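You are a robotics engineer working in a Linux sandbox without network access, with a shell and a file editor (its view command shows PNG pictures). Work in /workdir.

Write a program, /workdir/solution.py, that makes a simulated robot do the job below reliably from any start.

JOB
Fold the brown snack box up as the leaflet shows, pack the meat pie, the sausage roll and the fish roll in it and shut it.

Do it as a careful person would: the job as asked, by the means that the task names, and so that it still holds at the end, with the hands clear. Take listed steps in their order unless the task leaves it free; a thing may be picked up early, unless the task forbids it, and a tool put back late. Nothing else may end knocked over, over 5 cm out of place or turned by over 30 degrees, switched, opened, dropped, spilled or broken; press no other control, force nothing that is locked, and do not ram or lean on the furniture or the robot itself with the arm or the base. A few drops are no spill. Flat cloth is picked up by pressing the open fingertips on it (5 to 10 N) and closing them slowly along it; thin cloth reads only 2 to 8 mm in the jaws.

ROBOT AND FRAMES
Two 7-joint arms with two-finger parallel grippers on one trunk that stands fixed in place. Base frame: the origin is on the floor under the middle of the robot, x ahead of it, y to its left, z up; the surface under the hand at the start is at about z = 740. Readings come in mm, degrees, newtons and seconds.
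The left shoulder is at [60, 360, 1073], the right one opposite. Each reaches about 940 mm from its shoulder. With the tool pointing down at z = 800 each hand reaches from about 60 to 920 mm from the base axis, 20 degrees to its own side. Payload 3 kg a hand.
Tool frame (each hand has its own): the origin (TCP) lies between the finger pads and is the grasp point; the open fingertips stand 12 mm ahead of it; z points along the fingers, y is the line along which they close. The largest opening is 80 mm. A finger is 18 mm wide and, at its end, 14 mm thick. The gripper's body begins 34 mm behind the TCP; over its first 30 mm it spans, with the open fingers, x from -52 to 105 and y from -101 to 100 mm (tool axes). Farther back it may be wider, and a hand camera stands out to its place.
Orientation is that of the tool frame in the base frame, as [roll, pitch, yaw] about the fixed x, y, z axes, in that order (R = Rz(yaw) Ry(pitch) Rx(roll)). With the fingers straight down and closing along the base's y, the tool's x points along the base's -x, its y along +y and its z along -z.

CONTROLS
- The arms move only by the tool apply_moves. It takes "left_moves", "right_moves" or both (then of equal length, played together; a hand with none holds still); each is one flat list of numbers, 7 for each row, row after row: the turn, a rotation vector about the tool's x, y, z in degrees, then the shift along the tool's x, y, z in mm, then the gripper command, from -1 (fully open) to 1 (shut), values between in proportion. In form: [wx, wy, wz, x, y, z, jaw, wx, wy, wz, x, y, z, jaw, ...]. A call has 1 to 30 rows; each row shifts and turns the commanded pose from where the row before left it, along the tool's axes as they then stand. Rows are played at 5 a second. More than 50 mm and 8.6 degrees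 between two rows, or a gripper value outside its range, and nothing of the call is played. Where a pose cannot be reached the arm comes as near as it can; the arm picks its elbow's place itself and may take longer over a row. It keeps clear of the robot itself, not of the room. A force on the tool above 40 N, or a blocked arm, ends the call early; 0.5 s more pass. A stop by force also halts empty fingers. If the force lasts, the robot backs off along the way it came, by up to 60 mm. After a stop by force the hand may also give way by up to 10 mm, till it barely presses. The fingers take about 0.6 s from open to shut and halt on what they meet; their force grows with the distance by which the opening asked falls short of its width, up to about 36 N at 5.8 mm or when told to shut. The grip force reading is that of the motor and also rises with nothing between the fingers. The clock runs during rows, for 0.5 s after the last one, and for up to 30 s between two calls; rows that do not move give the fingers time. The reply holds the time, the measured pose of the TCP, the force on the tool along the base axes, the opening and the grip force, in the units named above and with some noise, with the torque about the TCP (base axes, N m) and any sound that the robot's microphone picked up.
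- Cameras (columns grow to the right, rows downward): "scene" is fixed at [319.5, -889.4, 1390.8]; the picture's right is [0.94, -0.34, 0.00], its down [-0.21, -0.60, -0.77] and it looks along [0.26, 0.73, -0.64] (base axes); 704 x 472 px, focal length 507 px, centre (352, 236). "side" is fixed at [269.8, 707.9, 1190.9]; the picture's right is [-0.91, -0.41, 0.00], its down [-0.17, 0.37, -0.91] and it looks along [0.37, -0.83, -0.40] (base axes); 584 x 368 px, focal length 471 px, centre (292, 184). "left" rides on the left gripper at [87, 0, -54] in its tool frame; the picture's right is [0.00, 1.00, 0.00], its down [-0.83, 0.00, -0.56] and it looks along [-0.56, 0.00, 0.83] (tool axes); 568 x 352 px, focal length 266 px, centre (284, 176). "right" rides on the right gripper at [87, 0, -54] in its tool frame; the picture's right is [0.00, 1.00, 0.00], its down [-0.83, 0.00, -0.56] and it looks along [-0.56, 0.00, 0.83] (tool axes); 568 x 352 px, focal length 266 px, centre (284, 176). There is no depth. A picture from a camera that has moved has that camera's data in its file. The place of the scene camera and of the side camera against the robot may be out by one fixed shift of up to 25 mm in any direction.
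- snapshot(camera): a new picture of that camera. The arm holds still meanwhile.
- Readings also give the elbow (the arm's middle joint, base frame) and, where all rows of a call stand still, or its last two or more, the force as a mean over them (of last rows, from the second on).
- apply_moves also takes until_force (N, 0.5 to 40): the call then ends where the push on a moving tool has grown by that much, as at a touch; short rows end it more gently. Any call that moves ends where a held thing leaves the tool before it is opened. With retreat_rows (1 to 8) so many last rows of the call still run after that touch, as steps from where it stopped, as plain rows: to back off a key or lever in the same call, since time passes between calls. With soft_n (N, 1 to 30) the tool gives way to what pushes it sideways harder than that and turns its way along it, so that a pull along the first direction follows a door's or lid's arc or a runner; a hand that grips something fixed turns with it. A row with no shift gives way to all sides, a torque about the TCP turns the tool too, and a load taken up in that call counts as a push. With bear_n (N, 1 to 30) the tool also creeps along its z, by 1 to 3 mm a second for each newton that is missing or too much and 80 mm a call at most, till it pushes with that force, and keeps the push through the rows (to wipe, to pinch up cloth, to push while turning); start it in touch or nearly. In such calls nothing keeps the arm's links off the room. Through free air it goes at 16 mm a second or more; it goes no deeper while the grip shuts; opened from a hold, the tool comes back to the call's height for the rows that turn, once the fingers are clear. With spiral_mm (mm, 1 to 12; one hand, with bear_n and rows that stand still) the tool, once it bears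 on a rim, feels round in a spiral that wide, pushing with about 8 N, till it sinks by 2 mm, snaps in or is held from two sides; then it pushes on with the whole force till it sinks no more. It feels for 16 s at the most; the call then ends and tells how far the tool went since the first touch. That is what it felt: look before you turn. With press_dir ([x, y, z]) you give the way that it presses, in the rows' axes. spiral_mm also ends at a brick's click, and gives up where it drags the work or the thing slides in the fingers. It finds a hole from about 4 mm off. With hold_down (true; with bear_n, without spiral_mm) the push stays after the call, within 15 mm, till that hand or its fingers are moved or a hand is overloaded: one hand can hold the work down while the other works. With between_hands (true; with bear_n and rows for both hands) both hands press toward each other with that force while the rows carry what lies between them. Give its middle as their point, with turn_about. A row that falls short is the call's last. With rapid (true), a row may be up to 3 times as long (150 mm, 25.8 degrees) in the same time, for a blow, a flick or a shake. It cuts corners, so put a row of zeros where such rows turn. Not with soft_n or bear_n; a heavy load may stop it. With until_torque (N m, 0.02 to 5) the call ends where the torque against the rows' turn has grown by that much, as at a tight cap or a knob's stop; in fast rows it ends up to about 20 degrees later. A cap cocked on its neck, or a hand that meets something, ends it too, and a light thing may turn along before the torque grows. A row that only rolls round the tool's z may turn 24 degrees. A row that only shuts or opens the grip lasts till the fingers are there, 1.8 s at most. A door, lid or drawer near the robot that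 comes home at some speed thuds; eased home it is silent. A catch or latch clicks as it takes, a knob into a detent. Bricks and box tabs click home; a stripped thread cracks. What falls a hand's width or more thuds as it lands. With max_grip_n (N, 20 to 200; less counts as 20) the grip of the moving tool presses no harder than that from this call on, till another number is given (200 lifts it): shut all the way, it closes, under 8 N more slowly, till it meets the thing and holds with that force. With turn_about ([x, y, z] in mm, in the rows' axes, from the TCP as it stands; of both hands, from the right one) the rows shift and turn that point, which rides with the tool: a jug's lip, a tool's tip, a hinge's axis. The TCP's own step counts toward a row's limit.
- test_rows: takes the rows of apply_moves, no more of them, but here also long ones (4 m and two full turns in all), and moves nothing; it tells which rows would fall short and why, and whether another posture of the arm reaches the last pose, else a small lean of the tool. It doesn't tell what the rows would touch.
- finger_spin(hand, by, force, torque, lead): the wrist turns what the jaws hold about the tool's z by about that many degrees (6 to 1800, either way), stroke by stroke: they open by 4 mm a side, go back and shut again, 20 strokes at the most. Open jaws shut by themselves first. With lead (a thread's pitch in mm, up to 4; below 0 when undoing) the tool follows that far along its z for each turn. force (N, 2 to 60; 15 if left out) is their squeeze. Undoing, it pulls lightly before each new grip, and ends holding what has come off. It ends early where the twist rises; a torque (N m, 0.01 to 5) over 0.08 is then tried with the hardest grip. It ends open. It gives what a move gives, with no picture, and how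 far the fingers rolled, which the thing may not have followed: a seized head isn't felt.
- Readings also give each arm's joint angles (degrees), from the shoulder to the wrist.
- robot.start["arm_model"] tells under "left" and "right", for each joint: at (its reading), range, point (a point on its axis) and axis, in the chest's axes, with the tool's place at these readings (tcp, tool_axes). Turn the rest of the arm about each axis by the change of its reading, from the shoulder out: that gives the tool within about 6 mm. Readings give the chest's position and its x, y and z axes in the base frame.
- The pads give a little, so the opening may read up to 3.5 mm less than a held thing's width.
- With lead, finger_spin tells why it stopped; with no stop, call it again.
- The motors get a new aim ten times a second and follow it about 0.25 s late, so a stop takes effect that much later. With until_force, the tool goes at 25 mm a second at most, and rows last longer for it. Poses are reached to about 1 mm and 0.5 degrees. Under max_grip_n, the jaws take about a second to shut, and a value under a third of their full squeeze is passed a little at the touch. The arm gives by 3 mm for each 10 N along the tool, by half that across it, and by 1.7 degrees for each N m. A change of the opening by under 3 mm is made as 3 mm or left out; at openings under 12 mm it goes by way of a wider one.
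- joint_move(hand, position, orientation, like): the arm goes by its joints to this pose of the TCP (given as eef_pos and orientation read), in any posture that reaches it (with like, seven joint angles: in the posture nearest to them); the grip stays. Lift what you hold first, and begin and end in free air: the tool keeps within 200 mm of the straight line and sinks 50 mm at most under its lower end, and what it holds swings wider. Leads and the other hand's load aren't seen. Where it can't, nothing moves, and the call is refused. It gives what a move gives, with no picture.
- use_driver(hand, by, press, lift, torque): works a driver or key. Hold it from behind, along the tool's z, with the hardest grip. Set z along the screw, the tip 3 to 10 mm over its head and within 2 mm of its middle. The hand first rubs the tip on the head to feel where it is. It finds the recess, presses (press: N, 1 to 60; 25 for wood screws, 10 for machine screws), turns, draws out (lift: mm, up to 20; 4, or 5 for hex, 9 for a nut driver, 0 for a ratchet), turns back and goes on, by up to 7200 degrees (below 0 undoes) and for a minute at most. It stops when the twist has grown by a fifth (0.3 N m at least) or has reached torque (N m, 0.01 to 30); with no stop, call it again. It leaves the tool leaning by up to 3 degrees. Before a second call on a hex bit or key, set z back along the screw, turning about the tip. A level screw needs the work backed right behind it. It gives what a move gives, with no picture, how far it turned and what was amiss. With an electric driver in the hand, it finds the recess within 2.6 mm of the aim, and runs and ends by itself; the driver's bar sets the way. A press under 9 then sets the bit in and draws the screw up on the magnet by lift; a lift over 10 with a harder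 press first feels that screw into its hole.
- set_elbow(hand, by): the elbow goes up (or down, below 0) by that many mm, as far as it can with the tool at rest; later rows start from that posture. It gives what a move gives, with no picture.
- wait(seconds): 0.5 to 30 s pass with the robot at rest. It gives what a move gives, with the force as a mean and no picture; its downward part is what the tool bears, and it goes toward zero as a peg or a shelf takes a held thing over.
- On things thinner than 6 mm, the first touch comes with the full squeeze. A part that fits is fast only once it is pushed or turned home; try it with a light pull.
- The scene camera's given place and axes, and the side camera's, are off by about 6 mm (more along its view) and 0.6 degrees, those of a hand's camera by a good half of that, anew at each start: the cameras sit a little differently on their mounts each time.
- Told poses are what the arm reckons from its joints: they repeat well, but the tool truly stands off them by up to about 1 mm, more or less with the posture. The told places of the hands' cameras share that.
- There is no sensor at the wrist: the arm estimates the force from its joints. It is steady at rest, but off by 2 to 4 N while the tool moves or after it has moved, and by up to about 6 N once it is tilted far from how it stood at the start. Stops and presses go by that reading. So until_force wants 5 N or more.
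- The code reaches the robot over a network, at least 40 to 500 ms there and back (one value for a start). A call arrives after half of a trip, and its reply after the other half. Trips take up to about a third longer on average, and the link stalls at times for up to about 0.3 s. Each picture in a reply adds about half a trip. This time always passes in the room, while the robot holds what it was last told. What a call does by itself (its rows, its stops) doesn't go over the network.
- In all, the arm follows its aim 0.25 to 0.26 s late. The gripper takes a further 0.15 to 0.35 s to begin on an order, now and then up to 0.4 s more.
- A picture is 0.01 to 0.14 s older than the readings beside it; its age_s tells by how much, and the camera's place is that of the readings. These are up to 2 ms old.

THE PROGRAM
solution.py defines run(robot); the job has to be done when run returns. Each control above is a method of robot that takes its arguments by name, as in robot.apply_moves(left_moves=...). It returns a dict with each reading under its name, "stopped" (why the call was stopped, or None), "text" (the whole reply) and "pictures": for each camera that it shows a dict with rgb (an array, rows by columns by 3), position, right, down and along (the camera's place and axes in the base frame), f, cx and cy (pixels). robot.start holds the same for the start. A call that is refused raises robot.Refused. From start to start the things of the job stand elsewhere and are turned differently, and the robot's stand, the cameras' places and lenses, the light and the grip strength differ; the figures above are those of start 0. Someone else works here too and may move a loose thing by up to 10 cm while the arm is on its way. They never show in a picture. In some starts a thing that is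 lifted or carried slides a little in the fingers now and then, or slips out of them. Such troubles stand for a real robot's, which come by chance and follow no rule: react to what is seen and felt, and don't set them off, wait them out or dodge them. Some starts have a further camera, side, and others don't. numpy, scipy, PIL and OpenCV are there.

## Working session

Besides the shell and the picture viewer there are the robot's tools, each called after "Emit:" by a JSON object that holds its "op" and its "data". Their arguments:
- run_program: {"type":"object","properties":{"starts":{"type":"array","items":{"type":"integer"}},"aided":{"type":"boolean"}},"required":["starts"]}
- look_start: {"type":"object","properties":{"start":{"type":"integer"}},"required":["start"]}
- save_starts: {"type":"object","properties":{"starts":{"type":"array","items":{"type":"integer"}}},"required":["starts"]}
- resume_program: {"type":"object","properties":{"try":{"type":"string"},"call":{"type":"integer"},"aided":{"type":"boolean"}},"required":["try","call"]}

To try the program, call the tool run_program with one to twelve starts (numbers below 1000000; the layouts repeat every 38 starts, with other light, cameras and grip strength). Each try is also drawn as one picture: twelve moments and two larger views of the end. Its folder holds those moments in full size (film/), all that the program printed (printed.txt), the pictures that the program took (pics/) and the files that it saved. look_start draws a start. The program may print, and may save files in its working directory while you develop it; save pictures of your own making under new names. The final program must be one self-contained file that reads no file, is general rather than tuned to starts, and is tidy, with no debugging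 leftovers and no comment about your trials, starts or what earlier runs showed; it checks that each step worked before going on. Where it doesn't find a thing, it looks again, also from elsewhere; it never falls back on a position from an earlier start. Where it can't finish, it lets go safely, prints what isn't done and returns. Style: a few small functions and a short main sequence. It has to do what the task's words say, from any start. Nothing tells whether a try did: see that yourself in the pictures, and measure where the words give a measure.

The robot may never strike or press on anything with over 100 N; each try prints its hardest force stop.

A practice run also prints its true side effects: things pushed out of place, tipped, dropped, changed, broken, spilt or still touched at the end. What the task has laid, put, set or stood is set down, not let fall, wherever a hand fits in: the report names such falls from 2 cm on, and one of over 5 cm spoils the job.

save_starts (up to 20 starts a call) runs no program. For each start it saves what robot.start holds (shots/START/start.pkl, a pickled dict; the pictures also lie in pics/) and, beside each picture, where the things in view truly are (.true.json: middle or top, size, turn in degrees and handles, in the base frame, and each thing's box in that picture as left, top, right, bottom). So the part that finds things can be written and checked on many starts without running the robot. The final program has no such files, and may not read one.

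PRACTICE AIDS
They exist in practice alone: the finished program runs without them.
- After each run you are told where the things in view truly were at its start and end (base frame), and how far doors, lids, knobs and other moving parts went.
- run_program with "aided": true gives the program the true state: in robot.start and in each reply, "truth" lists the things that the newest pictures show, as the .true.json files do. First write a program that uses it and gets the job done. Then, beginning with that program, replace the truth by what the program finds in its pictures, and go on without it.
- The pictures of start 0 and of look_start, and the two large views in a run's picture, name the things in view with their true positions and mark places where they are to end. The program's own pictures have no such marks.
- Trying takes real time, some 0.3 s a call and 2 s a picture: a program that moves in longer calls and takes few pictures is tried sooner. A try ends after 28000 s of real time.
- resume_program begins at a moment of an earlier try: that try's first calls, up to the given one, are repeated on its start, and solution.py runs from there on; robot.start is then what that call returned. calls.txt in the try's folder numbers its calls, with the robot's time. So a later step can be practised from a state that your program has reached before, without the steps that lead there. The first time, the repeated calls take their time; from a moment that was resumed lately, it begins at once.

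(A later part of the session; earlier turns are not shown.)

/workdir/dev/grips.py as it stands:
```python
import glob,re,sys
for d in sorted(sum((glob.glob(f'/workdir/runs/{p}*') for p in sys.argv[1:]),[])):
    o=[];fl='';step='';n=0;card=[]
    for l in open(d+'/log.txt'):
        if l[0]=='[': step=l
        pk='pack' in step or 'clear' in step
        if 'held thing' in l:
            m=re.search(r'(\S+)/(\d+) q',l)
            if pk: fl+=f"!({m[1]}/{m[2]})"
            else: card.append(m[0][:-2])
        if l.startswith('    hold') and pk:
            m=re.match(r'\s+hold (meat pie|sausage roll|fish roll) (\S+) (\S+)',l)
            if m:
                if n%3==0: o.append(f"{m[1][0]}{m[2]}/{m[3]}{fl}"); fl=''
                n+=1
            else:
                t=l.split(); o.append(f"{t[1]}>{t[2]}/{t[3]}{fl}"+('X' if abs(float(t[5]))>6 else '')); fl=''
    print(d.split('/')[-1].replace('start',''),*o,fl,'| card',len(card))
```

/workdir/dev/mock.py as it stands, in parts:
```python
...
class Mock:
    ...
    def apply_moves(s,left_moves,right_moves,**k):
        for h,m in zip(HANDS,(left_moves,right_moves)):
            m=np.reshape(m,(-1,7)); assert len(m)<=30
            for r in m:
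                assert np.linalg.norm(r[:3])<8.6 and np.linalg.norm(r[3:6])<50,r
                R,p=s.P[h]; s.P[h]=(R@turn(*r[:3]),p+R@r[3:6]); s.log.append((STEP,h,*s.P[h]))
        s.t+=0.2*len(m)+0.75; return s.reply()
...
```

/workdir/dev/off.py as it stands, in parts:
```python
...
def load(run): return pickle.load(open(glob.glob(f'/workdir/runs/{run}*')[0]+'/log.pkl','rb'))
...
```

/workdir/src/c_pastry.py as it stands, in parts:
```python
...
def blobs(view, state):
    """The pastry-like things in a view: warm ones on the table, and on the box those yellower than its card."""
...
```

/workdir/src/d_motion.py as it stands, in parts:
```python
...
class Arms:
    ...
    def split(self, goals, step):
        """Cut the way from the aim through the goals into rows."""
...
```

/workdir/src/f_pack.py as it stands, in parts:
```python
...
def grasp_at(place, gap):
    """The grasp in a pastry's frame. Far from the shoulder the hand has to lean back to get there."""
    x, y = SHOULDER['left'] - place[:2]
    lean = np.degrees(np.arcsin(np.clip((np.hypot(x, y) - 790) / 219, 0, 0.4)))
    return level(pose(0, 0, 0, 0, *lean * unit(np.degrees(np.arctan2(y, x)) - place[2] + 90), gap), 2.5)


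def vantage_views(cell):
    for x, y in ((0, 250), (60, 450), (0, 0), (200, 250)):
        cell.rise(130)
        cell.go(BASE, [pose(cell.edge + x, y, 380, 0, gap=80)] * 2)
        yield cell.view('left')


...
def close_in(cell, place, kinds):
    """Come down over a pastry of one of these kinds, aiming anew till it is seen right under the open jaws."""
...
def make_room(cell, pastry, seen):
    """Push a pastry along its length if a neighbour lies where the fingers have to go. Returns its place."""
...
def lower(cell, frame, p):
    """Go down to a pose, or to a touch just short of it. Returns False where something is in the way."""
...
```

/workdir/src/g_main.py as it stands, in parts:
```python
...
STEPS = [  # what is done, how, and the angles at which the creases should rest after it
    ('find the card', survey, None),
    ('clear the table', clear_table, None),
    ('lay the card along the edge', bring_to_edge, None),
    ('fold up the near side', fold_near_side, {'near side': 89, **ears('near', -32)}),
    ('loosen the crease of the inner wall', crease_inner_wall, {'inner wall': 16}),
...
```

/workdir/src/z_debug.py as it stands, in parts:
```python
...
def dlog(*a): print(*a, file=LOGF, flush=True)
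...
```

```bash
cd /workdir; for d in $(grep -l "^rest" runs/*/log.txt); do echo "== $d"; cut -c1-200 $d; done; for d in runs/105_* runs/106_*; do echo "== $d"; grep -v "sight\|^\[" $d/log.txt | cut -c1-230 | head -24; done
```

```text
== runs/102_start36/log.txt
[0] find the card
rest 0.5 1.2s:26.9>1.2s:26.9 1.2s:26.9>1.2s:26.9
rest 1 1.2s:26.9>1.1s:26.9 1.1s:26.9>1.2s:26.9
rest 1.4 1.2s:26.9>1.2s:26.9 1.0s:26.9>1.2s:26.9
rest 1.7 1.0s:26.9>1.2s:26.9 0.9s:26.9>1.2s:26.9
rest 2 1.1s:26.9>1.2s:29.9 1.2s:26.9>1.2s:29.9
rest 2.5 1.2s:26.9>1.2s:29.9 1.2s:26.9>1.2s:29.9
rest -1 1.2s:26.9>1.3s:26.9 1.3s:26.9>1.2s:26.9
rest -1.4 1.0s:26.9>1.2s:26.9 1.2s:26.9>1.4s:26.9
rest -1.7 1.0s:26.9>1.2s:26.9 1.1s:26.9>1.2s:26.9
rest -2.5 1.2s:26.9>1.2s:23.9 1.2s:26.9>1.2s:23.9
move 0 0 2.0s:26.9 2.4s:26.9 2.2s:26.9
move 0 1 2.0s:26.9 2.2s:26.9 2.2s:26.9
move 0 1.4 2.2s:26.9 2.0s:28.1 2.0s:26.9
move 0 2 2.0s:29.9 2.2s:29.9 2.2s:29.9
move 0 2.8 2.2s:29.9 2.4s:29.9 2.2s:29.9
move 1 0 1.8s:26.9 1.8s:26.9 1.8s:26.9
move 1 1 1.8s:28.1 1.8s:28.1 1.8s:28.1
move 1 1.4 1.8s:28.1 1.8s:28.1 1.8s:28.1
move 1 2 1.8s:29.0 1.8s:29.0 1.7s:29.0
move 1 2.8 1.8s:29.9 1.8s:29.9 1.8s:29.9
move 3 0 1.8s:26.9 1.8s:26.9 1.8s:26.9
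move 3 1 1.9s:28.1 1.8s:28.1 1.8s:28.1
move 3 1.4 1.8s:28.1 1.8s:28.1 1.8s:28.1
move 3 2 1.8s:29.0 1.9s:29.0 1.8s:29.0
move 3 2.8 1.8s:29.9 1.8s:29.9 1.8s:29.9
move 8 0 1.8s:26.9 1.8s:26.9 1.8s:26.9
move 8 1 1.7s:28.1 1.7s:28.1 1.8s:28.1
move 8 1.4 1.8s:28.1 1.8s:28.1 1.8s:28.1
move 8 2 1.8s:29.0 1.8s:29.0 1.8s:29.0
move 8 2.8 1.7s:29.9 1.8s:29.9 1.8s:29.9
== runs/105_start0
  [26] survey [ 600.6 -182.2   -4.6] err [ 0.3 -1.2 -0.1] n=1119 q3 23 26
  edge 379.5494059535786 {'left': array([ 0.6,  0.9,  3.4, -0.1,  0. , -0.1]), 'right': array([ 1.5,  3.3, 13.7, -0.2, -0.1, -0.4])}
    [50.1] L 165,259,8,-76,0,0,35 e 0,0,8 F -4,2,15 35.0/0 q 15,13,-14,-53 | R -10,-252,220,94,0,0,80 e 0,0,0 F 0,0,0 79.9/0 q -34,26,-2,-97 |
    [51.6] L 165,259,2,-76,0,0,35 e 1,0,10 F -4,3,19 35.0/0 q 16,13,-14,-53 | R -10,-252,220,94,0,0,80 e -1,0,0 F 0,0,0 79.9/0 q -34,26,-2,-97 |
W saus c 39.9/0.0 | air 35.0/0.2 | F4 e1.1 35.0/0.5 | F11 e4.0 35.0/0.1 | F16 e7.6 35.0/0.1 | F21 e10.1 35.0/0.5 | up 35.0/0.0 d8 z6,-10 | carried 35.0/0.1 d22 z-25
    [70.8] L 165,259,2,-76,0,0,35 e 1,0,10 F -2,3,18 35.3/2 q 15,13,-14,-54 | R -10,-252,220,94,0,0,80 e -1,0,1 F 0,-1,1 79.9/0 q -34,26,-2,-97 |
    [80.6] L 165,259,2,-76,0,0,48 e 2,0,9 F 0,0,15 48.5/0 q 16,13,-14,-54 | R -10,-252,220,94,0,0,80 e 0,0,0 F 0,0,1 79.9/0 q -34,26,-2,-97 |
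W saus c 39.9/0.1 | air 35.0/0.0 | F3 e-0.8 35.0/0.0 | F4 e0.1 35.0/0.1 | F10 e4.5 35.3/1.3 | F19 e9.5 35.3/1.9 | up 35.0/0.1 d8 z6,-10 | carried 35.0/0.0 d24 z-25
    [81.8] L 165,259,2,-76,0,0,40 e 1,-1,10 F -3,0,16 39.6/1 q 16,13,-14,-54 | R -10,-252,220,94,0,0,80 e 0,0,0 F 0,0,1 79.9/0 q -34,26,-2,-97 |
    [83.9] L 165,259,2,-76,0,0,46 e 1,-1,12 F 0,-1,2 46.2/0 q 15,13,-14,-54 | R -10,-252,220,94,0,0,80 e 0,0,0 F 0,0,1 79.9/0 q -34,26,-2,-97 |
    [91.6] L 165,259,2,-76,0,0,35 e 0,0,10 F -2,3,17 36.0/2 q 15,13,-14,-54 | R -10,-252,220,94,0,0,80 e -1,0,0 F 0,0,1 79.9/0 q -34,26,-2,-97 |
    [101.4] L 165,259,2,-76,0,0,48 e 1,0,10 F 2,3,15 47.5/0 q 16,13,-14,-54 | R -10,-252,220,94,0,0,80 e 0,0,0 F 0,1,0 79.9/0 q -34,26,-2,-97 |
W saus c 39.6/1.2 | air 35.3/0.1 | F1 e-0.9 35.3/0.1 | F3 e1.1 35.6/0.1 | F8 e4.5 35.6/0.8 | F18 e9.6 36.0/1.9 | up 35.3/0.1 d8 z6,-10 | carried 35.3/0.0 d26 z-25
    [102.4] L 165,259,2,-76,0,0,40 e 1,-1,10 F 2,1,16 39.6/0 q 16,13,-14,-54 | R -10,-252,220,94,0,0,80 e -1,0,0 F 0,1,0 79.9/0 q -34,26,-2,-97 |
    [104.8] L 165,259,2,-76,0,0,46 e 1,0,12 F 4,0,2 45.5/0 q 16,13,-14,-54 | R -10,-252,220,94,0,0,80 e 0,0,0 F 1,1,0 79.9/0 q -34,26,-2,-97 |
    [112.3] L 165,259,2,-76,0,0,35 e 0,0,10 F -2,4,19 35.0/1 q 16,13,-14,-54 | R -10,-252,220,94,0,0,80 e -1,0,0 F 1,1,0 79.9/0 q -34,26,-2,-97 |
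    [122.0] L 165,259,2,-76,0,0,48 e 2,0,9 F 1,3,14 47.9/0 q 16,13,-14,-54 | R -10,-252,220,94,0,0,80 e 0,0,0 F 1,1,0 79.9/0 q -34,26,-2,-97 |
W saus c 39.6/0.0 | air 34.6/0.1 | F1 e-1.1 34.6/0.0 | F4 e0.6 34.6/0.2 | F9 e4.5 34.6/0.1 | F19 e9.6 35.0/1.0 | up 34.6/0.0 d6 z6,-10 | carried 34.6/0.0 d16 z-25
    [135.7] L -49,457,2,-3,0,0,48 e -2,-1,-2 F 1,2,2 47.9/0 q 3,5,-7,7 | R -10,-252,220,94,0,0,80 e 0,0,0 F -1,1,-1 79.9/0 q -34,26,-2,-97 | stopped in row 2 (left hand): the force on the tool changed by as much as was asked; the 
    [146.6] L -49,457,2,-3,0,0,27 e 1,0,9 F -2,1,20 27.1/1 q 3,5,-7,6 | R -10,-252,220,94,0,0,80 e 0,0,0 F -1,2,0 79.9/0 q -34,26,-2,-97 |
W fish c 32.0/0.0 | air 27.1/0.1 | F8 e1.7 27.1/0.1 | F11 e4.0 27.1/0.3 | F18 e6.2 27.1/0.3 | F22 e8.7 27.1/1.1 | up 27.1/0.0 d6 z5,-11 | carried 27.1/0.1 d18 z-26
    [165.9] L -49,457,2,-3,0,0,27 e 1,0,9 F -4,0,18 27.1/0 q 4,4,-7,6 | R -10,-252,220,94,0,0,80 e 0,0,0 F 0,0,1 79.9/0 q -34,26,-2,-97 |
W fish c 32.0/0.2 | air 27.1/0.0 | F2 e0.2 27.1/0.1 | F1 e0.2 27.1/0.0 | F8 e3.5 27.1/1.0 | F19 e8.5 27.1/0.2 | up 27.1/0.1 d8 z5,-11 | carried 27.1/0.0 d21 z-26
    [185.6] L -49,457,2,-3,0,0,27 e 1,0,8 F -3,1,16 27.1/1 q 4,4,-7,6 | R -10,-252,220,94,0,0,80 e 0,0,0 F 0,2,0 79.9/0 q -34,26,-2,-97 |
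== runs/105_start36
  [28] survey [ 659.8 -169.9  -16.8] err [-0.2 -1.8 -0.1] n=1167 q3 24 6
  edge 429.43958367807573 {'left': array([ 3.4, -0.1,  1. ,  0.2, -0.3, -0.1]), 'right': array([ 0.1,  0.7, -8.2, -0.3, -0.3, -0.1])}
    [52.8] L -91,287,2,-43,0,0,35 e 1,-1,8 F -4,3,18 35.2/0 q 10,12,-14,-29 | R -14,-264,220,107,0,0,80 e 0,0,0 F 1,0,-1 80.0/0 q -13,7,-1,-96 |
W saus c 40.0/0.0 | air 35.0/0.2 | F6 e1.3 35.2/0.3 | F10 e3.2 35.2/0.7 | F14 e5.6 35.2/0.4 | F19 e7.8 35.2/0.3 | up 35.0/0.2 d11 z5,-11 | carried 35.0/0.0 d23 z-26
    [66.1] L -91,287,2,-43,0,0,46 e 1,-2,9 F -1,0,2 45.8/0 q 9,12,-14,-30 | R -14,-264,220,107,0,0,80 e 0,0,0 F 1,0,-1 80.0/0 q -13,7,-1,-96 |
    [73.5] L -91,287,2,-43,0,0,35 e 1,0,8 F -6,4,18 35.2/1 q 9,12,-14,-29 | R -14,-264,220,107,0,0,80 e 0,0,0 F 1,0,-1 80.0/0 q -13,7,-1,-96 |
W saus c 40.2/0.7 | air 34.7/0.2 | F1 e-1.0 34.7/0.0 | F2 e-1.1 34.7/0.0 | F11 e2.1 35.2/0.4 | F20 e7.8 35.2/0.9 | up 34.7/0.0 d10 z5,-11 | carried 34.7/0.0 d26 z-26
    [86.5] L -91,287,2,-43,0,0,46 e 3,-1,10 F -3,1,2 46.0/0 q 9,12,-14,-30 | R -14,-264,220,107,0,0,80 e 0,0,0 F 1,0,-2 80.0/0 q -13,7,-1,-96 |
    [93.7] L -91,287,2,-43,0,0,35 e 1,0,8 F -6,3,18 35.6/2 q 9,12,-14,-30 | R -14,-264,220,107,0,0,80 e 0,0,0 F 1,0,-1 80.0/0 q -13,7,-1,-96 |
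    [103.2] L -91,287,2,-43,0,0,48 e 3,-1,8 F -1,3,16 48.1/0 q 9,12,-14,-29 | R -14,-264,220,107,0,0,80 e 0,0,0 F 1,0,0 80.0/0 q -13,7,-1,-96 |
W saus c 39.8/0.1 | air 35.0/0.1 | F1 e-1.4 35.0/0.1 | F2 e-0.8 35.0/0.2 | F9 e2.3 35.2/0.9 | F20 e7.5 35.6/2.0 | up 35.0/0.1 d9 z5,-11 | carried 35.0/0.1 d20 z-26
    [104.2] L -91,287,2,-43,0,0,40 e 2,-2,8 F -2,1,15 39.1/0 q 9,12,-14,-30 | R -14,-264,220,107,0,0,80 e 0,0,0 F 1,0,0 80.0/0 q -13,7,-1,-96 |
    [106.7] L -91,287,2,-43,0,0,46 e 3,-1,10 F -1,-1,-1 46.0/0 q 9,13,-14,-30 | R -14,-264,220,107,0,0,80 e 0,0,0 F 2,0,0 80.0/0 q -13,7,-1,-96 |
    [113.9] L -91,287,2,-43,0,0,35 e 1,-1,8 F -7,3,18 35.6/2 q 9,12,-14,-30 | R -14,-264,220,107,0,0,80 e 0,0,0 F 2,0,-1 80.0/0 q -13,7,-1,-96 |
    [123.6] L -91,287,2,-43,0,0,48 e 3,0,8 F -2,3,16 47.1/0 q 9,12,-14,-30 | R -14,-264,220,107,0,0,80 e 0,0,0 F 2,0,0 80.0/0 q -13,7,-1,-96 |
W saus c 39.1/0.0 | air 35.2/0.0 | F1 e-0.7 35.2/0.0 | F2 e-0.8 35.2/0.0 | F8 e2.5 35.2/0.6 | F19 e7.6 35.6/2.1 | up 35.2/0.0 d8 z5,-11 | carried 35.2/0.1 d19 z-26
    [146.3] L -71,562,2,20,0,0,27 e 0,0,9 F -7,0,20 26.9/1 q -5,4,-4,4 | R -14,-264,220,107,0,0,80 e -1,0,0 F 1,0,-1 80.0/0 q -13,7,-1,-96 |
W fish c 31.5/0.3 | air 26.7/0.0 | F5 e0.1 26.7/0.3 | F11 e3.7 26.9/0.1 | F15 e5.8 26.9/0.7 | F19 e8.9 26.9/1.3 | up 26.7/0.0 d8 z5,-11 | carried 26.7/0.0 d22 z-26
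    [165.6] L -71,562,2,20,0,0,27 e 0,0,8 F -8,2,19 27.1/1 q -5,3,-4,4 | R -14,-264,220,107,0,0,80 e -1,0,0 F 2,2,-1 80.0/0 q -13,7,-1,-96 |
W fish c 32.0/0.5 | air 26.9/0.0 | F2 e-1.9 26.9/0.1 | F4 e-0.9 26.9/0.6 | F12 e2.8 27.1/1.0 | F21 e8.3 27.1/1.2 | up 26.9/0.1 d10 z5,-11 | carried 26.9/0.0 d25 z-26
    [185.0] L -71,562,2,20,0,0,27 e 0,0,8 F -5,1,19 27.1/0 q -6,4,-5,4 | R -14,-264,220,107,0,0,80 e -1,0,0 F 2,1,0 80.0/0 q -13,7,-1,-96 |
    [193.9] L -71,562,2,20,0,0,40 e -1,0,-2 F 0,-1,-1 40.5/0 q -6,4,-5,4 | R -14,-264,220,107,0,0,80 e 0,0,0 F 0,2,-1 80.0/0 q -13,7,-1,-96 | stopped in row 9 (left hand): the force on the tool passed its limit at 40 N (the readin
  FAILED stopped in row 9 (left hand): the force on the tool passed its limit at 40 N (the readings are from after the stop); the commanded pose is now the measured one
  [202] look [ 659.5 -170.   -16.7] err [-0.4 -1.9 -0.1] n=376 q3 31 25
== runs/106_start36
  [28] survey [ 659.7 -170.   -16.8] err [-0.2 -1.9 -0.1] n=1172 q3 24 6
  edge 429.5816556889244 {'left': array([ 3.6, -0.1,  1.1,  0.3, -0.3, -0.1]), 'right': array([-0.1,  0.6, -7.9, -0.3, -0.3, -0.1])}
T meat 53 @46.7 80.0/0.1 @48.0 46.5/9.0!stopped | 45.8 50.3 53.4 53.4 53.7 53.5 52.3 52.3 52.2 52.3 52.3 52.2 | @51.2 52.2/1.8 []
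T meat 52 @52.4 80.0/0.0 @53.6 46.0/10.0!stopped | 45.2 52.3 52.3 52.7 52.7 51.4 51.0 51.2 51.3 51.4 51.4 51.3 | @56.9 51.5/1.3 []
T meat 51 @58.3 80.0/0.1 @59.7 45.1/11.6!stopped | 44.6 48.0 51.1 51.5 51.6 51.2 59.2 60.9 60.9 54.0 51.9 49.8 | @62.9 51.1/3.2 []
T meat 50 @64.2 79.6/0.1 @65.4 44.2/10.9!stopped | 43.9 49.4 49.9 50.2 50.2 50.2 50.1 50.4 50.2 50.1 50.1 50.1 | @68.7 50.1/1.6 []
T saus 35.4 @86.5 80.0/0.0 @88.1 35.0/1.5 | 34.4 34.3 34.4 34.4 34.5 34.6 34.4 34.5 34.4 34.3 34.4 34.5 | @91.4 35.2/1.9 []
T saus 35 @93.0 80.0/0.0 @95.2 34.5/0.1 | 33.9 33.9 34.2 34.3 34.3 34.3 34.3 34.4 34.3 34.3 34.2 34.3 | @98.5 35.0/0.7 []
T saus 35 @99.9 80.0/0.1 @101.3 35.2/0.0 | 34.5 34.6 34.5 34.5 34.6 34.5 34.6 34.5 34.6 34.5 34.6 34.5 | @104.6 35.2/0.0 []
T saus 34 @106.0 79.8/0.1 @107.6 32.7/2.0 | 31.7 31.5 31.5 31.8 31.8 31.6 31.5 31.7 31.7 31.8 31.8 31.8 | @110.8 32.4/1.7 []
== runs/106_start5
  [27] survey [648.7   5.1 -30.6] err [-1.7  0.1  0.3] n=1134 q3 20 29
  edge 377.7552445433332 {'left': array([ 1.1,  3.1, -0.4, -0.5,  0.5, -0.2]), 'right': array([-2.5, -1.4, -2.4, -0.3,  0.5, -0. ])}
T meat 53 @52.7 79.8/0.0 @54.0 53.2/1.6 | 49.9 50.0 50.7 49.7 50.5 51.5 50.5 51.1 50.5 49.4 50.5 53.0 | @58.8 53.2/1.8 []
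T meat 52 @60.0 80.2/0.2!stopped @61.5 52.4/1.5 | 50.2 49.0 51.0 50.1 48.1 49.0 50.6 48.8 49.3 48.9 49.2 48.8 | @66.4 52.4/1.2 []
T meat 51 @67.7 80.2/0.0 @69.0 51.7/1.7 | 49.3 49.7 48.2 47.9 47.5 48.2 48.5 48.3 48.4 48.0 48.0 49.3 | @74.0 51.7/1.8 []
T meat 50 @75.3 79.4/0.0 @76.7 50.2/3.2 | 46.9 47.6 46.5 47.0 46.9 47.4 47.2 47.2 47.2 46.4 45.4 46.7 | @81.7 50.2/2.7 []
T saus 35.4 @103.2 80.2/0.1 @104.7 35.7/1.7 | 34.0 36.2 36.5 42.4 35.2 36.1 34.0 36.8 37.7 37.9 35.5 37.3 | @109.7 35.3/1.6 []
T saus 35 @111.1 80.2/0.1 @112.8 35.0/1.3 | 39.2 36.4 33.3 35.2 37.3 40.3 39.0 36.8 37.8 37.9 39.8 34.7 | @117.6 35.0/1.6 []
T saus 35 @118.9 79.8/0.1 @120.8 33.8/2.6!stopped | 34.6 36.1 35.9 33.5 37.9 33.2 35.8 32.0 35.0 43.8 36.5 40.2 | @125.8 33.4/2.6 []
T saus 34 @127.3 80.2/0.1 @128.8 34.2/2.5 | 33.7 35.9 37.3 36.0 35.8 36.2 31.9 34.6 38.9 35.6 46.4 36.3 | @133.6 34.2/2.4 []
```

```bash
cd /workdir; python dev/grips.py 091 092 093 2>&1 | cut -c1-260; python dev/grips.py 100 101 103 2>&1 | cut -c1-260
```

```text
091_27 m50.3/2.7 s35.3/1.4 f27.6/1.6  | card 0
091_28 m50.8/2.7 s35.9/3.6 m50.6/2.4 s35.3/1.5 f27.5/1.8!(35.1/2)  | card 1
091_31 s35.6/1.0 f28.1/2.3  | card 0
091_34 f27.4/2.3  | card 1
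091_35 m50.6/2.0 s35.0/1.6!(35.0/2) f27.6/2.5 m50.8/2.4 s35.0/2.1!(35.0/2) f27.5/2.2  | card 1
091_6 f27.4/1.9 m50.3/2.4 s35.5/2.1 m50.2/2.2 s35.3/1.2 f27.4/2.0  | card 0
092_1 s35.7/1.3 f27.3/2.1!(26.5/0) m50.8/3.2 m51.0/2.7 s35.5/1.7 f27.7/1.4  | card 0
092_2 f27.4/1.4 m50.8/2.7 m50.8/2.2 s35.3/1.9 f27.4/1.4!(35.3/2)  | card 1
092_23 m48.6/3.6!(48.9/4)  | card 0
092_31 s35.6/1.3 f27.8/3.1 m51.0/2.2!(27.3/2) s35.4/1.8 f27.6/1.8!(35.4/1)  | card 1
092_32 s35.3/1.4  | card 0
092_34 f27.4/1.4 m50.2/1.9 s35.3/1.4 s35.3/1.2!(35.0/0) f27.4/1.9  | card 1
093_23 m49.4/2.1!(50.4/0) m49.4/1.7!(43.9/10) s35.4/0.0!(28.6/10) s35.4/0.5  | card 1
093_3 m51.2/2.4 s35.3/1.3 f27.1/2.0 m51.2/2.5 s35.3/1.2 s35.3/1.8 s35.6/1.3 f27.7/1.5  | card 1
093_32 s35.3/1.1 m50.4/3.3 s35.3/1.1 f27.4/1.5  | card 1
093_36 s34.3/1.6!(34.3/2) m48.8/4.0!(49.0/4) m50.4/1.7!(44.4/10) s35.4/0.1  | card 1
093_4 m50.8/2.3 s35.4/2.0 f27.8/1.9!(35.4/2)  | card 0
093_7 m50.8/2.3 m50.8/2.4 s35.0/1.5!(35.0/1) f27.6/1.8  | card 1
100_27  | card 0
100_3  | card 0
100_36  | card 0
101_27  | card 0
101_3  | card 0
101_36  | card 0
101_8  | card 0
103_11 51.0>51.3/1.9!(51.1/2) 51.0>51.3/1.5 36.3>36.7/1.3 36.3>36.3/0.8X 28.7>28.9/1.2 28.7>28.9/1.3 51.0>51.5/1.7 51.0>51.5/1.9 36.3>35.3/1.3 36.3>35.3/1.5X 28.7>27.6/1.3 28.7>27.6/1.6  | card 0
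103_23 51.0>49.9/2.3!(49.1/1) 51.0>49.9/2.4 36.3>35.1/1.9 36.3>35.1/1.0 28.7>27.6/1.9 28.7>27.6/1.5 51.0>51.2/0.1!(48.9/4)X 49.8>49.7/1.5!(43.9/11) 49.8>49.7/0.6 36.3>35.1/1.2 36.3>35.4/1.9 28.7>27.3/1.5 28.7>27.3/1.7  | card 0
103_36 51.0>49.9/2.8!(49.9/3) 51.0>49.9/2.4 36.3>36.3/0.9 36.3>36.3/0.6X 28.7>27.6/1.5 28.7>27.6/1.1 51.0>50.4/1.8!(45.1/11) 51.0>50.4/1.6 36.3>36.3/1.5 36.3>36.3/1.1X 28.7>27.6/2.2 28.7>27.4/2.0  | card 0
103_9 51.0>51.6/2.0 51.0>51.6/1.6 36.3>34.8/1.4 36.3>34.8/1.8 28.7>29.1/1.4 28.7>29.1/1.6 51.0>51.3/1.7 51.0>51.3/1.4 36.3>36.3/1.7 36.3>36.3/1.0X 28.7>27.3/1.9 28.7>27.3/1.6  | card 0
```

```bash
cd /workdir; grep -n "def take" -A26 dev/src_bak_102/f_pack.py; grep -n "def transfer" -A22 dev/src_bak_102/f_pack.py; ls runs/093_start3; cat runs/093_start3/solution.py 2>/dev/null | grep -n "def transfer" -A24 | head -40
```

```text
101:def take(cell, kind, place):
102-    """Close the jaws, which stand open over the pastry, and return the grasp."""
103-    width, gap, _ = PASTRIES[kind]
104-    grasp = grasp_at(place, width + 18)
105-    if not lower(cell, place, grasp):
106-        raise Failed(f'something is in the way beside the {kind}')
107-    grasp[2], grasp[6] = cell.aim[0, 2], gap
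108-    cell.go(place, [grasp])
109-    expect_hold(cell, kind)
110-    return grasp
111-
112-
113-def carry(cell, kind, grasp, place, goal, height):
114-    cell.go(place, [moved(grasp, z=z) for z in (3, 8, 16, height)], step=15)
115-    expect_hold(cell, kind)
116-    frames = np.linspace(place, goal, int(max(np.abs(goal - place) / (18, 18, 5))) + 2)
117-    cell.go(BASE, [in_base(moved(grasp, z=height), frame) for frame in frames])
118-    expect_hold(cell, kind)
119-
120-
121-def transfer(cell, kind, place, goal, height, floor):
122-    """Carry a pastry at this height and set it down on a floor of that height, or else take it back."""
123-    grasp = take(cell, kind, place)
124-    carry(cell, kind, grasp, place, goal, height)
125-    if not lower(cell, goal, moved(grasp, z=floor + 2)):
126-        carry(cell, kind, moved(grasp, z=height - 16), goal, place, 16)
127-        raise Failed(f'something lies where the {kind} has to go')
121:def transfer(cell, kind, place, goal, height, floor):
122-    """Carry a pastry at this height and set it down on a floor of that height, or else take it back."""
123-    grasp = take(cell, kind, place)
124-    carry(cell, kind, grasp, place, goal, height)
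125-    if not lower(cell, goal, moved(grasp, z=floor + 2)):
126-        carry(cell, kind, moved(grasp, z=height - 16), goal, place, 16)
127-        raise Failed(f'something lies where the {kind} has to go')
128-    loose, cell.loaded = moved(cell.aim[0], gap=PASTRIES[kind][0] + 7), False
129-    cell.go(BASE, [loose, loose, level(loose, 80)], step=20)
130-
131-
132-def work_zone(cell):
133-    """The part of the table that the card and the hands go over while the box is folded."""
134-    far = max(500, cell.edge + 105) + 210
135-    card = np.vstack(outlines(cell.box))[:, :2]
136-    corners = [(300, -600), (far, -600), (far, 150), (300, 150), placed((125, 195), cell.box[:3])]
137-    return cv2.convexHull(np.vstack([card, corners]).astype(np.float32))
138-
139-
140-def in_the_way(place, zone, margin):
141-    near = max(cv2.pointPolygonTest(zone, point.tolist(), True) for point in footprint(place)) > -margin
142-    return near or np.linalg.norm(place[:2] - SHOULDER['left']) > 800 - margin
143-
calls.txt
film
film.png
log.pkl
log.txt
pics
printed.txt
solution.py
923:def transfer(cell, kind, place, goal, height, floor):
924-    """Carry a pastry at this height and set it down on a floor of that height, or else take it back."""
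925-    grasp = take(cell, kind, place)
926-    carry(cell, kind, grasp, place, goal, height)
927-    if not lower(cell, goal, moved(grasp, z=floor + 2)):
928-        carry(cell, kind, moved(grasp, z=height - 16), goal, place, 16)
929-        raise Failed(f'something lies where the {kind} has to go')
930-    loose, cell.loaded = moved(cell.aim[0], gap=PASTRIES[kind][0] + 7), False
931-    cell.go(BASE, [loose, loose, level(loose, 80)], step=20)
932-
933-
934-def work_zone(cell):
935-    """The part of the table that the card and the hands go over while the box is folded."""
936-    far = max(500, cell.edge + 105) + 210
937-    card = np.vstack(outlines(cell.box))[:, :2]
938-    corners = [(300, -600), (far, -600), (far, 150), (300, 150), placed((125, 195), cell.box[:3])]
939-    return cv2.convexHull(np.vstack([card, corners]).astype(np.float32))
940-
941-
942-def in_the_way(place, zone, margin):
943-    near = max(cv2.pointPolygonTest(zone, point.tolist(), True) for point in footprint(place)) > -margin
944-    return near or np.linalg.norm(place[:2] - SHOULDER['left']) > 800 - margin
945-
946-
947-def parking_spot(view, place, width, zone):
```

```bash
cd /workdir; grep -n "" runs/104_start8/calls.txt | sed -n '1,5p;18,40p' | cut -c1-220; for r in 100 101; do for d in runs/${r}_*; do echo "== $d"; grep -v "sight\|^\[" $d/log.txt | cut -c1-200 | sed -n 3,14p; done; done
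```

```text
1:1 0.8 s apply_moves
2:2 2.8 s apply_moves
3:3 3.7 s joint_move
4:4 4.5 s joint_move
5:5 4.6 s snapshot
18:18 22.1 s apply_moves
19:19 25.4 s apply_moves
20:20 26.6 s joint_move
21:21 26.7 s snapshot
22:22 26.9 s snapshot
23:23 29.3 s apply_moves
24:24 32.6 s apply_moves
25:25 32.7 s snapshot
26:26 35.2 s apply_moves
27:27 35.4 s snapshot
28:28 36.7 s apply_moves
29:29 38.3 s apply_moves
30:30 38.4 s snapshot
31:31 41.0 s apply_moves
32:32 42.0 s apply_moves
33:33 42.1 s snapshot
34:34 44.0 s apply_moves
35:35 44.1 s snapshot
36:36 49.6 s apply_moves
37:37 51.7 s apply_moves
38:38 53.9 s apply_moves
39:39 55.0 s apply_moves
40:40 58.3 s apply_moves
== runs/100_start27
air 1.2:+0.0/0.1 1.2:+0.0/0.1 1.2:+0.0/0.1 1.0:+0.0/0.1
50 1.1:+0.6/2.6 1.1:+0.2/2.5 1.7:-0.1/1.0! 1.4:-0.9/1.7! 1.2:+0.4/1.0 1.3:-1.0/2.3!
55 1.1:+0.0/0.0 0.9:+0.0/0.1 1.2:+0.0/0.1 1.0:+0.0/0.1 0.9:+0.0/0.1 0.9:+0.0/0.1
54 1.1:+0.0/0.4 1.2:+0.0/0.1 1.2:+0.1/0.7 5.6:+0.2/0.0 5.6:+0.2/0.1 1.0:+0.2/0.0
53 1.3:-1.8/1.0 2.4:+1.0/0.1 1.6:+0.0/0.2 1.2:+0.0/0.2 1.8:+0.0/0.1 1.1:-1.8/1.0
52 1.0:-1.4/2.3 0.9:-1.2/1.6 1.2:-0.3/0.1! 1.2:-0.2/1.2! 1.2:+0.0/0.3 1.1:+0.2/0.7
51 1.3:-1.6/2.0! 1.2:-1.2/2.1! 1.5:+0.0/1.0! 1.1:+0.4/1.0 1.4:-1.6/1.7! 1.3:-0.2/1.3!
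50 1.1:+0.2/1.3 1.1:+0.4/1.5 1.4:-0.6/1.4! 1.3:-0.1/0.9! 1.2:+0.2/1.2 1.3:-1.5/1.7!
49 1.6:+0.0/1.5! 1.2:+0.3/2.0 1.5:-1.1/2.2! 1.2:+0.3/1.8 1.3:-1.2/2.7! 1.1:+0.2/1.6
shut 29.8
free 1 16.0 0.0
free 1 15.8 0.1
== runs/100_start3
air 1.2:+0.0/0.0 1.2:+0.1/0.1 1.2:+0.1/0.0 1.2:+0.0/0.1
50 1.1:+0.8/2.4 1.3:+0.8/2.8 1.1:+0.8/2.4 1.1:+0.8/3.1 1.2:+0.5/2.4 1.2:+0.5/2.8
55 2.0:-0.2/0.4 1.2:+0.1/0.4 1.2:+0.4/0.6 1.1:-0.9/2.8 0.9:+0.1/0.5 1.1:+0.1/0.6
54 1.6:-6.8/7.0! 1.2:+0.5/1.0 1.4:-0.9/1.7! 0.9:+0.5/0.8 1.4:-0.9/1.1! 1.1:+0.5/1.1
53 1.3:-6.5/8.8! 1.2:+0.5/1.4 1.2:-0.2/1.8 1.0:+0.1/1.6 1.0:+0.1/5.9 1.4:+0.1/1.0
52 1.7:-0.2/7.9! 1.1:+0.5/1.6 1.4:+0.1/0.9 1.0:+0.8/1.5 1.2:+0.1/1.1 1.1:+0.8/1.4
51 1.2:+0.5/1.5 1.2:+0.2/3.8 1.2:+0.8/2.3 1.0:+0.5/2.0 1.2:+0.2/3.8 1.1:+0.5/1.4
50 2.0:-0.2/2.2! 1.2:+0.8/2.1 1.2:+0.5/2.8 1.2:+0.5/1.9 1.0:+0.5/3.6 1.0:+1.2/2.0
49 1.4:+0.8/2.5 1.3:+0.8/3.2 1.1:+1.2/2.9 1.1:+0.8/2.4 1.2:+1.2/3.1 1.0:+1.2/3.3
shut 21.5
free 1 15.8 0.2
free 1 16.5 0.0
== runs/100_start36
air 1.3:+0.1/0.0 1.1:+0.0/0.1 1.2:+0.0/0.0 1.2:+0.1/0.0
50 1.4:-5.6/11.2! 1.3:-1.7/0.0! 1.4:-6.1/10.3! 1.1:-1.7/1.8! 1.2:-6.1/10.1! 1.0:-2.4/4.4!
55 1.2:+0.0/0.3 1.0:+0.0/0.2 1.2:+0.0/0.8 1.2:+0.0/0.1 1.0:+0.0/0.1 1.2:+0.0/0.1
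54 2.0:-0.4/0.1 1.2:-0.2/0.4 1.9:+0.5/0.1 1.4:-1.8/1.6 1.0:-5.7/10.7 1.0:-6.2/8.4
53 1.2:-0.8/1.0 1.2:-1.0/2.4 1.2:-0.1/1.4 1.2:-0.8/1.1! 1.9:+0.4/0.8 1.0:-0.1/1.2
52 1.2:-1.6/1.6! 1.3:-6.7/8.5! 1.6:+0.0/1.2! 1.3:-6.7/7.9! 1.0:+0.2/1.5 1.4:-0.7/1.4!
51 1.3:-1.5/3.2! 1.3:-6.1/9.0! 1.3:-6.1/10.0! 1.1:-6.6/8.6! 1.2:-6.6/8.3! 1.5:-6.4/8.9!
50 1.4:-1.7/2.7! 1.2:-1.5/3.0! 1.4:-6.1/10.5! 1.3:-6.1/10.1! 1.2:-6.1/10.4! 1.2:-6.1/9.8!
49 1.2:-3.9/16.1! 1.3:-0.9/3.1! 1.3:-0.9/2.9! 1.3:-5.8/10.5! 1.2:-6.0/10.4! 1.1:-6.0/10.4!
shut 20.3
free 1 16.3 0.1
free 1 16.3 0.1
== runs/101_start27
f 29 1.0s 29.2/0.7 1.8 z27 | 1.9s 29.2/0.0 0.0 z12 | 1.1s 29.2/0.0 0.1 z12 | 1.2s 29.2/0.1 0.0 z12
f 28.3 1.1s 28.2/0.1 0.1 z12 | 1.1s 28.2/0.1 0.1 z12 | 1.2s 28.2/0.0 0.0 z12 | 1.1s 28.2/0.0 0.0 z12
f 27.6 1.0s 27.4/1.0 1.8 z23 | 1.1s 27.5/0.6 0.5 z26 | 1.1s 27.5/0.2 0.4 z12 | 1.2s 27.5/0.0 0.3 z12
s 36.6 1.0s 36.8/1.3 0.3 z26 | 0.9s 35.0/1.0 2.0 z29 | 1.0s 35.0/2.1 1.7 z28 | 1.4s 35.0/1.3 2.0 z28
s 35.8 1.3s 34.7/2.0 1.8 z29 | 1.2s 36.1/1.6 2.0 z28 | 1.2s 34.2/2.7 2.0 z29 | 1.1s 34.6/1.9 1.7 z29
s 35 1.4s 34.1/1.8 2.3 z29 | 1.1s 35.4/0.9 1.8 z29 | 1.0s 35.3/1.4 1.7 z21 | 1.0s 35.4/0.4 0.8 z21
== runs/101_start3
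s 36.6 1.4s 35.6/2.0 1.1 z29 | 1.2s 37.0/1.1 1.7 z28 | 1.4s 35.3/1.6 1.8 z29 | 1.0s 36.6/1.4 1.8 z27
s 35.8 1.1s 36.3/1.4 2.0 z28 | 1.2s 32.0/15.7 1.9 z13 | 1.2s 36.0/0.5 1.2 z20 | 1.1s 34.0/1.8 0.1 z13
s 35 1.2s 35.3/1.0 2.0 z29 | 1.1s 35.3/0.2 0.1 z13 | 1.1s 33.7/1.5 1.1 z28 | 1.3s 33.7/2.3 1.1 z28
f 29 1.2s 29.0/1.0 1.4 z28 | 1.0s 29.4/0.7 1.2 z28 | 1.3s 27.4/1.8 1.7 z28 | 1.2s 29.0/1.7 1.8 z28
f 28.3 1.2s 28.4/1.4 1.8 z12 | 1.1s 26.7/5.0 2.2 z12 | 1.9s 28.1/0.0 0.2 z12 | 1.2s 28.1/0.1 0.0 z12
f 27.6 1.2s 28.1/0.1 0.1 z12 | 1.1s 28.1/0.1 0.0 z12 | 1.4s 28.1/0.0 0.0 z12 | 1.2s 28.1/0.1 0.0 z12
== runs/101_start36
s 36.6 1.4s 35.4/1.1 1.3 z29 | 1.0s 35.4/1.9 1.3 z29 | 1.3s 36.8/1.1 2.1 z28 | 1.4s 35.0/1.6 1.5 z29
s 35.8 1.2s 35.2/1.7 1.3 z29 | !(35.2)2.1s 35.2/1.0 1.3 z30 | 1.0s 32.0/17.4 0.0 z13 | 1.2s 35.9/0.0 0.1 z13
s 35 1.2s 35.2/0.5 1.8 z22 | 1.2s 35.4/0.1 0.7 z21 | 2.1s 36.1/0.0 0.1 z13 | 1.2s 35.2/0.4 1.2 z22
f 29 1.2s 29.2/1.0 1.7 z28 | 1.0s 27.6/1.9 1.1 z28 | 1.0s 27.6/1.6 2.0 z28 | 1.4s 27.6/2.1 2.2 z28
f 28.3 1.2s 27.6/2.2 2.5 z28 | 1.4s 27.4/2.4 1.7 z28 | 1.4s 27.6/2.0 2.6 z28 | 1.2s 27.4/2.4 2.0 z28
f 27.6 1.2s 27.8/1.5 1.3 z28 | 1.4s 27.1/2.2 2.2 z27 | 1.2s 27.1/1.5 1.7 z28 | 1.2s 27.8/1.6 2.3 z28
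== runs/101_start8
s 36.6 2.0s 36.6/0.6 1.0 z29 | 1.2s 35.6/1.1 2.4 z28 | 1.2s 37.0/1.3 2.1 z30 | 1.5s 35.6/1.0 1.5 z28
s 35.8 1.2s 36.0/1.0 1.1 z27 | !(30.4)3.4s 36.0/0.5 1.9 z29 | 2.1s 36.3/0.1 2.4 z14 | 2.1s 36.3/0.5 2.2 z22
s 35 1.2s 35.6/1.2 1.5 z27 | !(34.6)2.3s 34.6/1.5 1.5 z27 | 1.2s 35.3/1.7 1.8 z29 | !(33.3)2.8s 35.3/1.7 1.6 z14
f 29 1.2s 29.0/1.2 1.6 z28 | 2.0s 29.0/0.1 0.3 z12 | 1.0s 29.0/0.1 0.1 z12 | 1.3s 29.0/0.1 0.1 z12
f 28.3 1.3s 29.0/1.3 1.0 z27 | 1.2s 27.1/1.7 3.0 z28 | 1.3s 28.7/1.1 1.4 z28 | 1.2s 27.1/1.2 2.1 z27
f 27.6 1.6s 27.1/2.3 2.5 z28 | 2.0s 28.1/0.0 1.3 z25 | 1.2s 26.4/2.3 2.1 z28 | 1.0s 28.1/1.4 1.3 z28
```

```bash
cd /workdir; cat > dev/x8.py <<'EOF'
def exp(cell):
    R = cell.robot; out = []; sg = [1]
    def go(qs, m=0, **kw):
        rows = []
        for q in qs:
            sg[0] *= -1; rows += [0, 0, 0, m*sg[0], 0, 0, 1-q/40]
        t0 = cell.reading['clock']; r = cell.reading = R.apply_moves(left_moves=rows, **kw)
        return (round(r['clock']-t0, 1), r['left_opening'], r['left_finger_force'], bool(r['stopped']))
    def wait():
        t0 = cell.reading['clock']; r = cell.reading = R.wait(seconds=0.5)
        return (round(r['clock']-t0, 1), r['left_opening'], r['left_finger_force'], False)
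    a = []
    for _ in range(8):
        go([80]); a.append(go([80, 0], 1)[1])
    dlog('AIR', *a, 'shut', go([0, 0]), 'wait', wait()[0], wait()[0])
    go([80])
    kind = 'meat pie'
    for view in vantage_views(cell):
        seen = blobs(view, cell.box)
        if len(seen) >= 3: break
    for pastry in sorted(seen, key=partial(unlikeness, kind=kind)):
        found, place = close_in(cell, make_room(cell, pastry, seen), [kind])
        if found: break
    lower(cell, place, grasp_at(place, 75))
    def stair(d):
        o = [go([58])]
        while o[-1][1] > 52.3 and len(o) < 6: o.append(go([o[-1][1]-d]))
        return o[1:]
    styles = {'direct': lambda: [go([51])],
              'stair': lambda: stair(2.2),
              'ramp.5': lambda: [go([58]), go(np.arange(57.5, 51.4, -0.5), 0.4)][1:],
              'back2': lambda: [go([50]*2+[51.6]*2, 0.4)],
              'back3': lambda: [go([50]*3+[51.6]*1, 0.4)],
              'soft': lambda: [go([51], soft_n=25)],
              'guard': lambda: [go([51], 0.4, until_force=30)],
              'rapid': lambda: [go([51], 0.4, rapid=True)],
              'near': lambda: [go([57]), go([51])][1:]}
    for rnd in range(6):
        for name, f in styles.items():
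            go([75]); wait()
            try: o = f()+[wait() for _ in range(3)]
            except R.Refused as e: dlog('refused', name, e); continue
            out.append((name, o))
    pickle.dump(out, open('trials.pkl', 'wb'))
    go([70])
    try:
        r = R.finger_spin(hand='left', by=-6, force=3, lead=-1); dlog('SPIN', r['text'])
    except R.Refused as e: dlog('refused', e)
    raise SystemExit
STEPS[1] = ('clear the table', exp, None)
EOF
cat > dev/tr.py <<'EOF'
import pickle,glob,sys
for d in sorted(sum((glob.glob(f'/workdir/runs/{p}*') for p in sys.argv[1:] if p[0]!='-'),[])):
    print('==',d.split('/')[-1],[l.strip() for l in open(d+'/log.txt') if l.startswith('AIR')])
    T=pickle.load(open(d+'/trials.pkl','rb')); S={}
    for n,o in T:
        end=o[-1][1]
        deep=any(x[2]>5.5 for x in o) or min(x[1] for x in o)<end-2.5 or max(x[1] for x in o[-4:])>end+3
        S.setdefault(n,[]).append(('D' if deep else '')+f"{end}"+('!' if any(x[3] for x in o) else '')+('L' if max(x[0] for x in o)>1.7 and n in('direct','stair','near') else ''))
        if '-v' in sys.argv: print(n,*(f"{x[0]}s:{x[1]}/{x[2]}{'!'*x[3]}" for x in o))
    for n,v in S.items(): print(f'{n:8}',*v)
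EOF
python mk.py extra=dev/x8.py
```

```text
1277 lines
```

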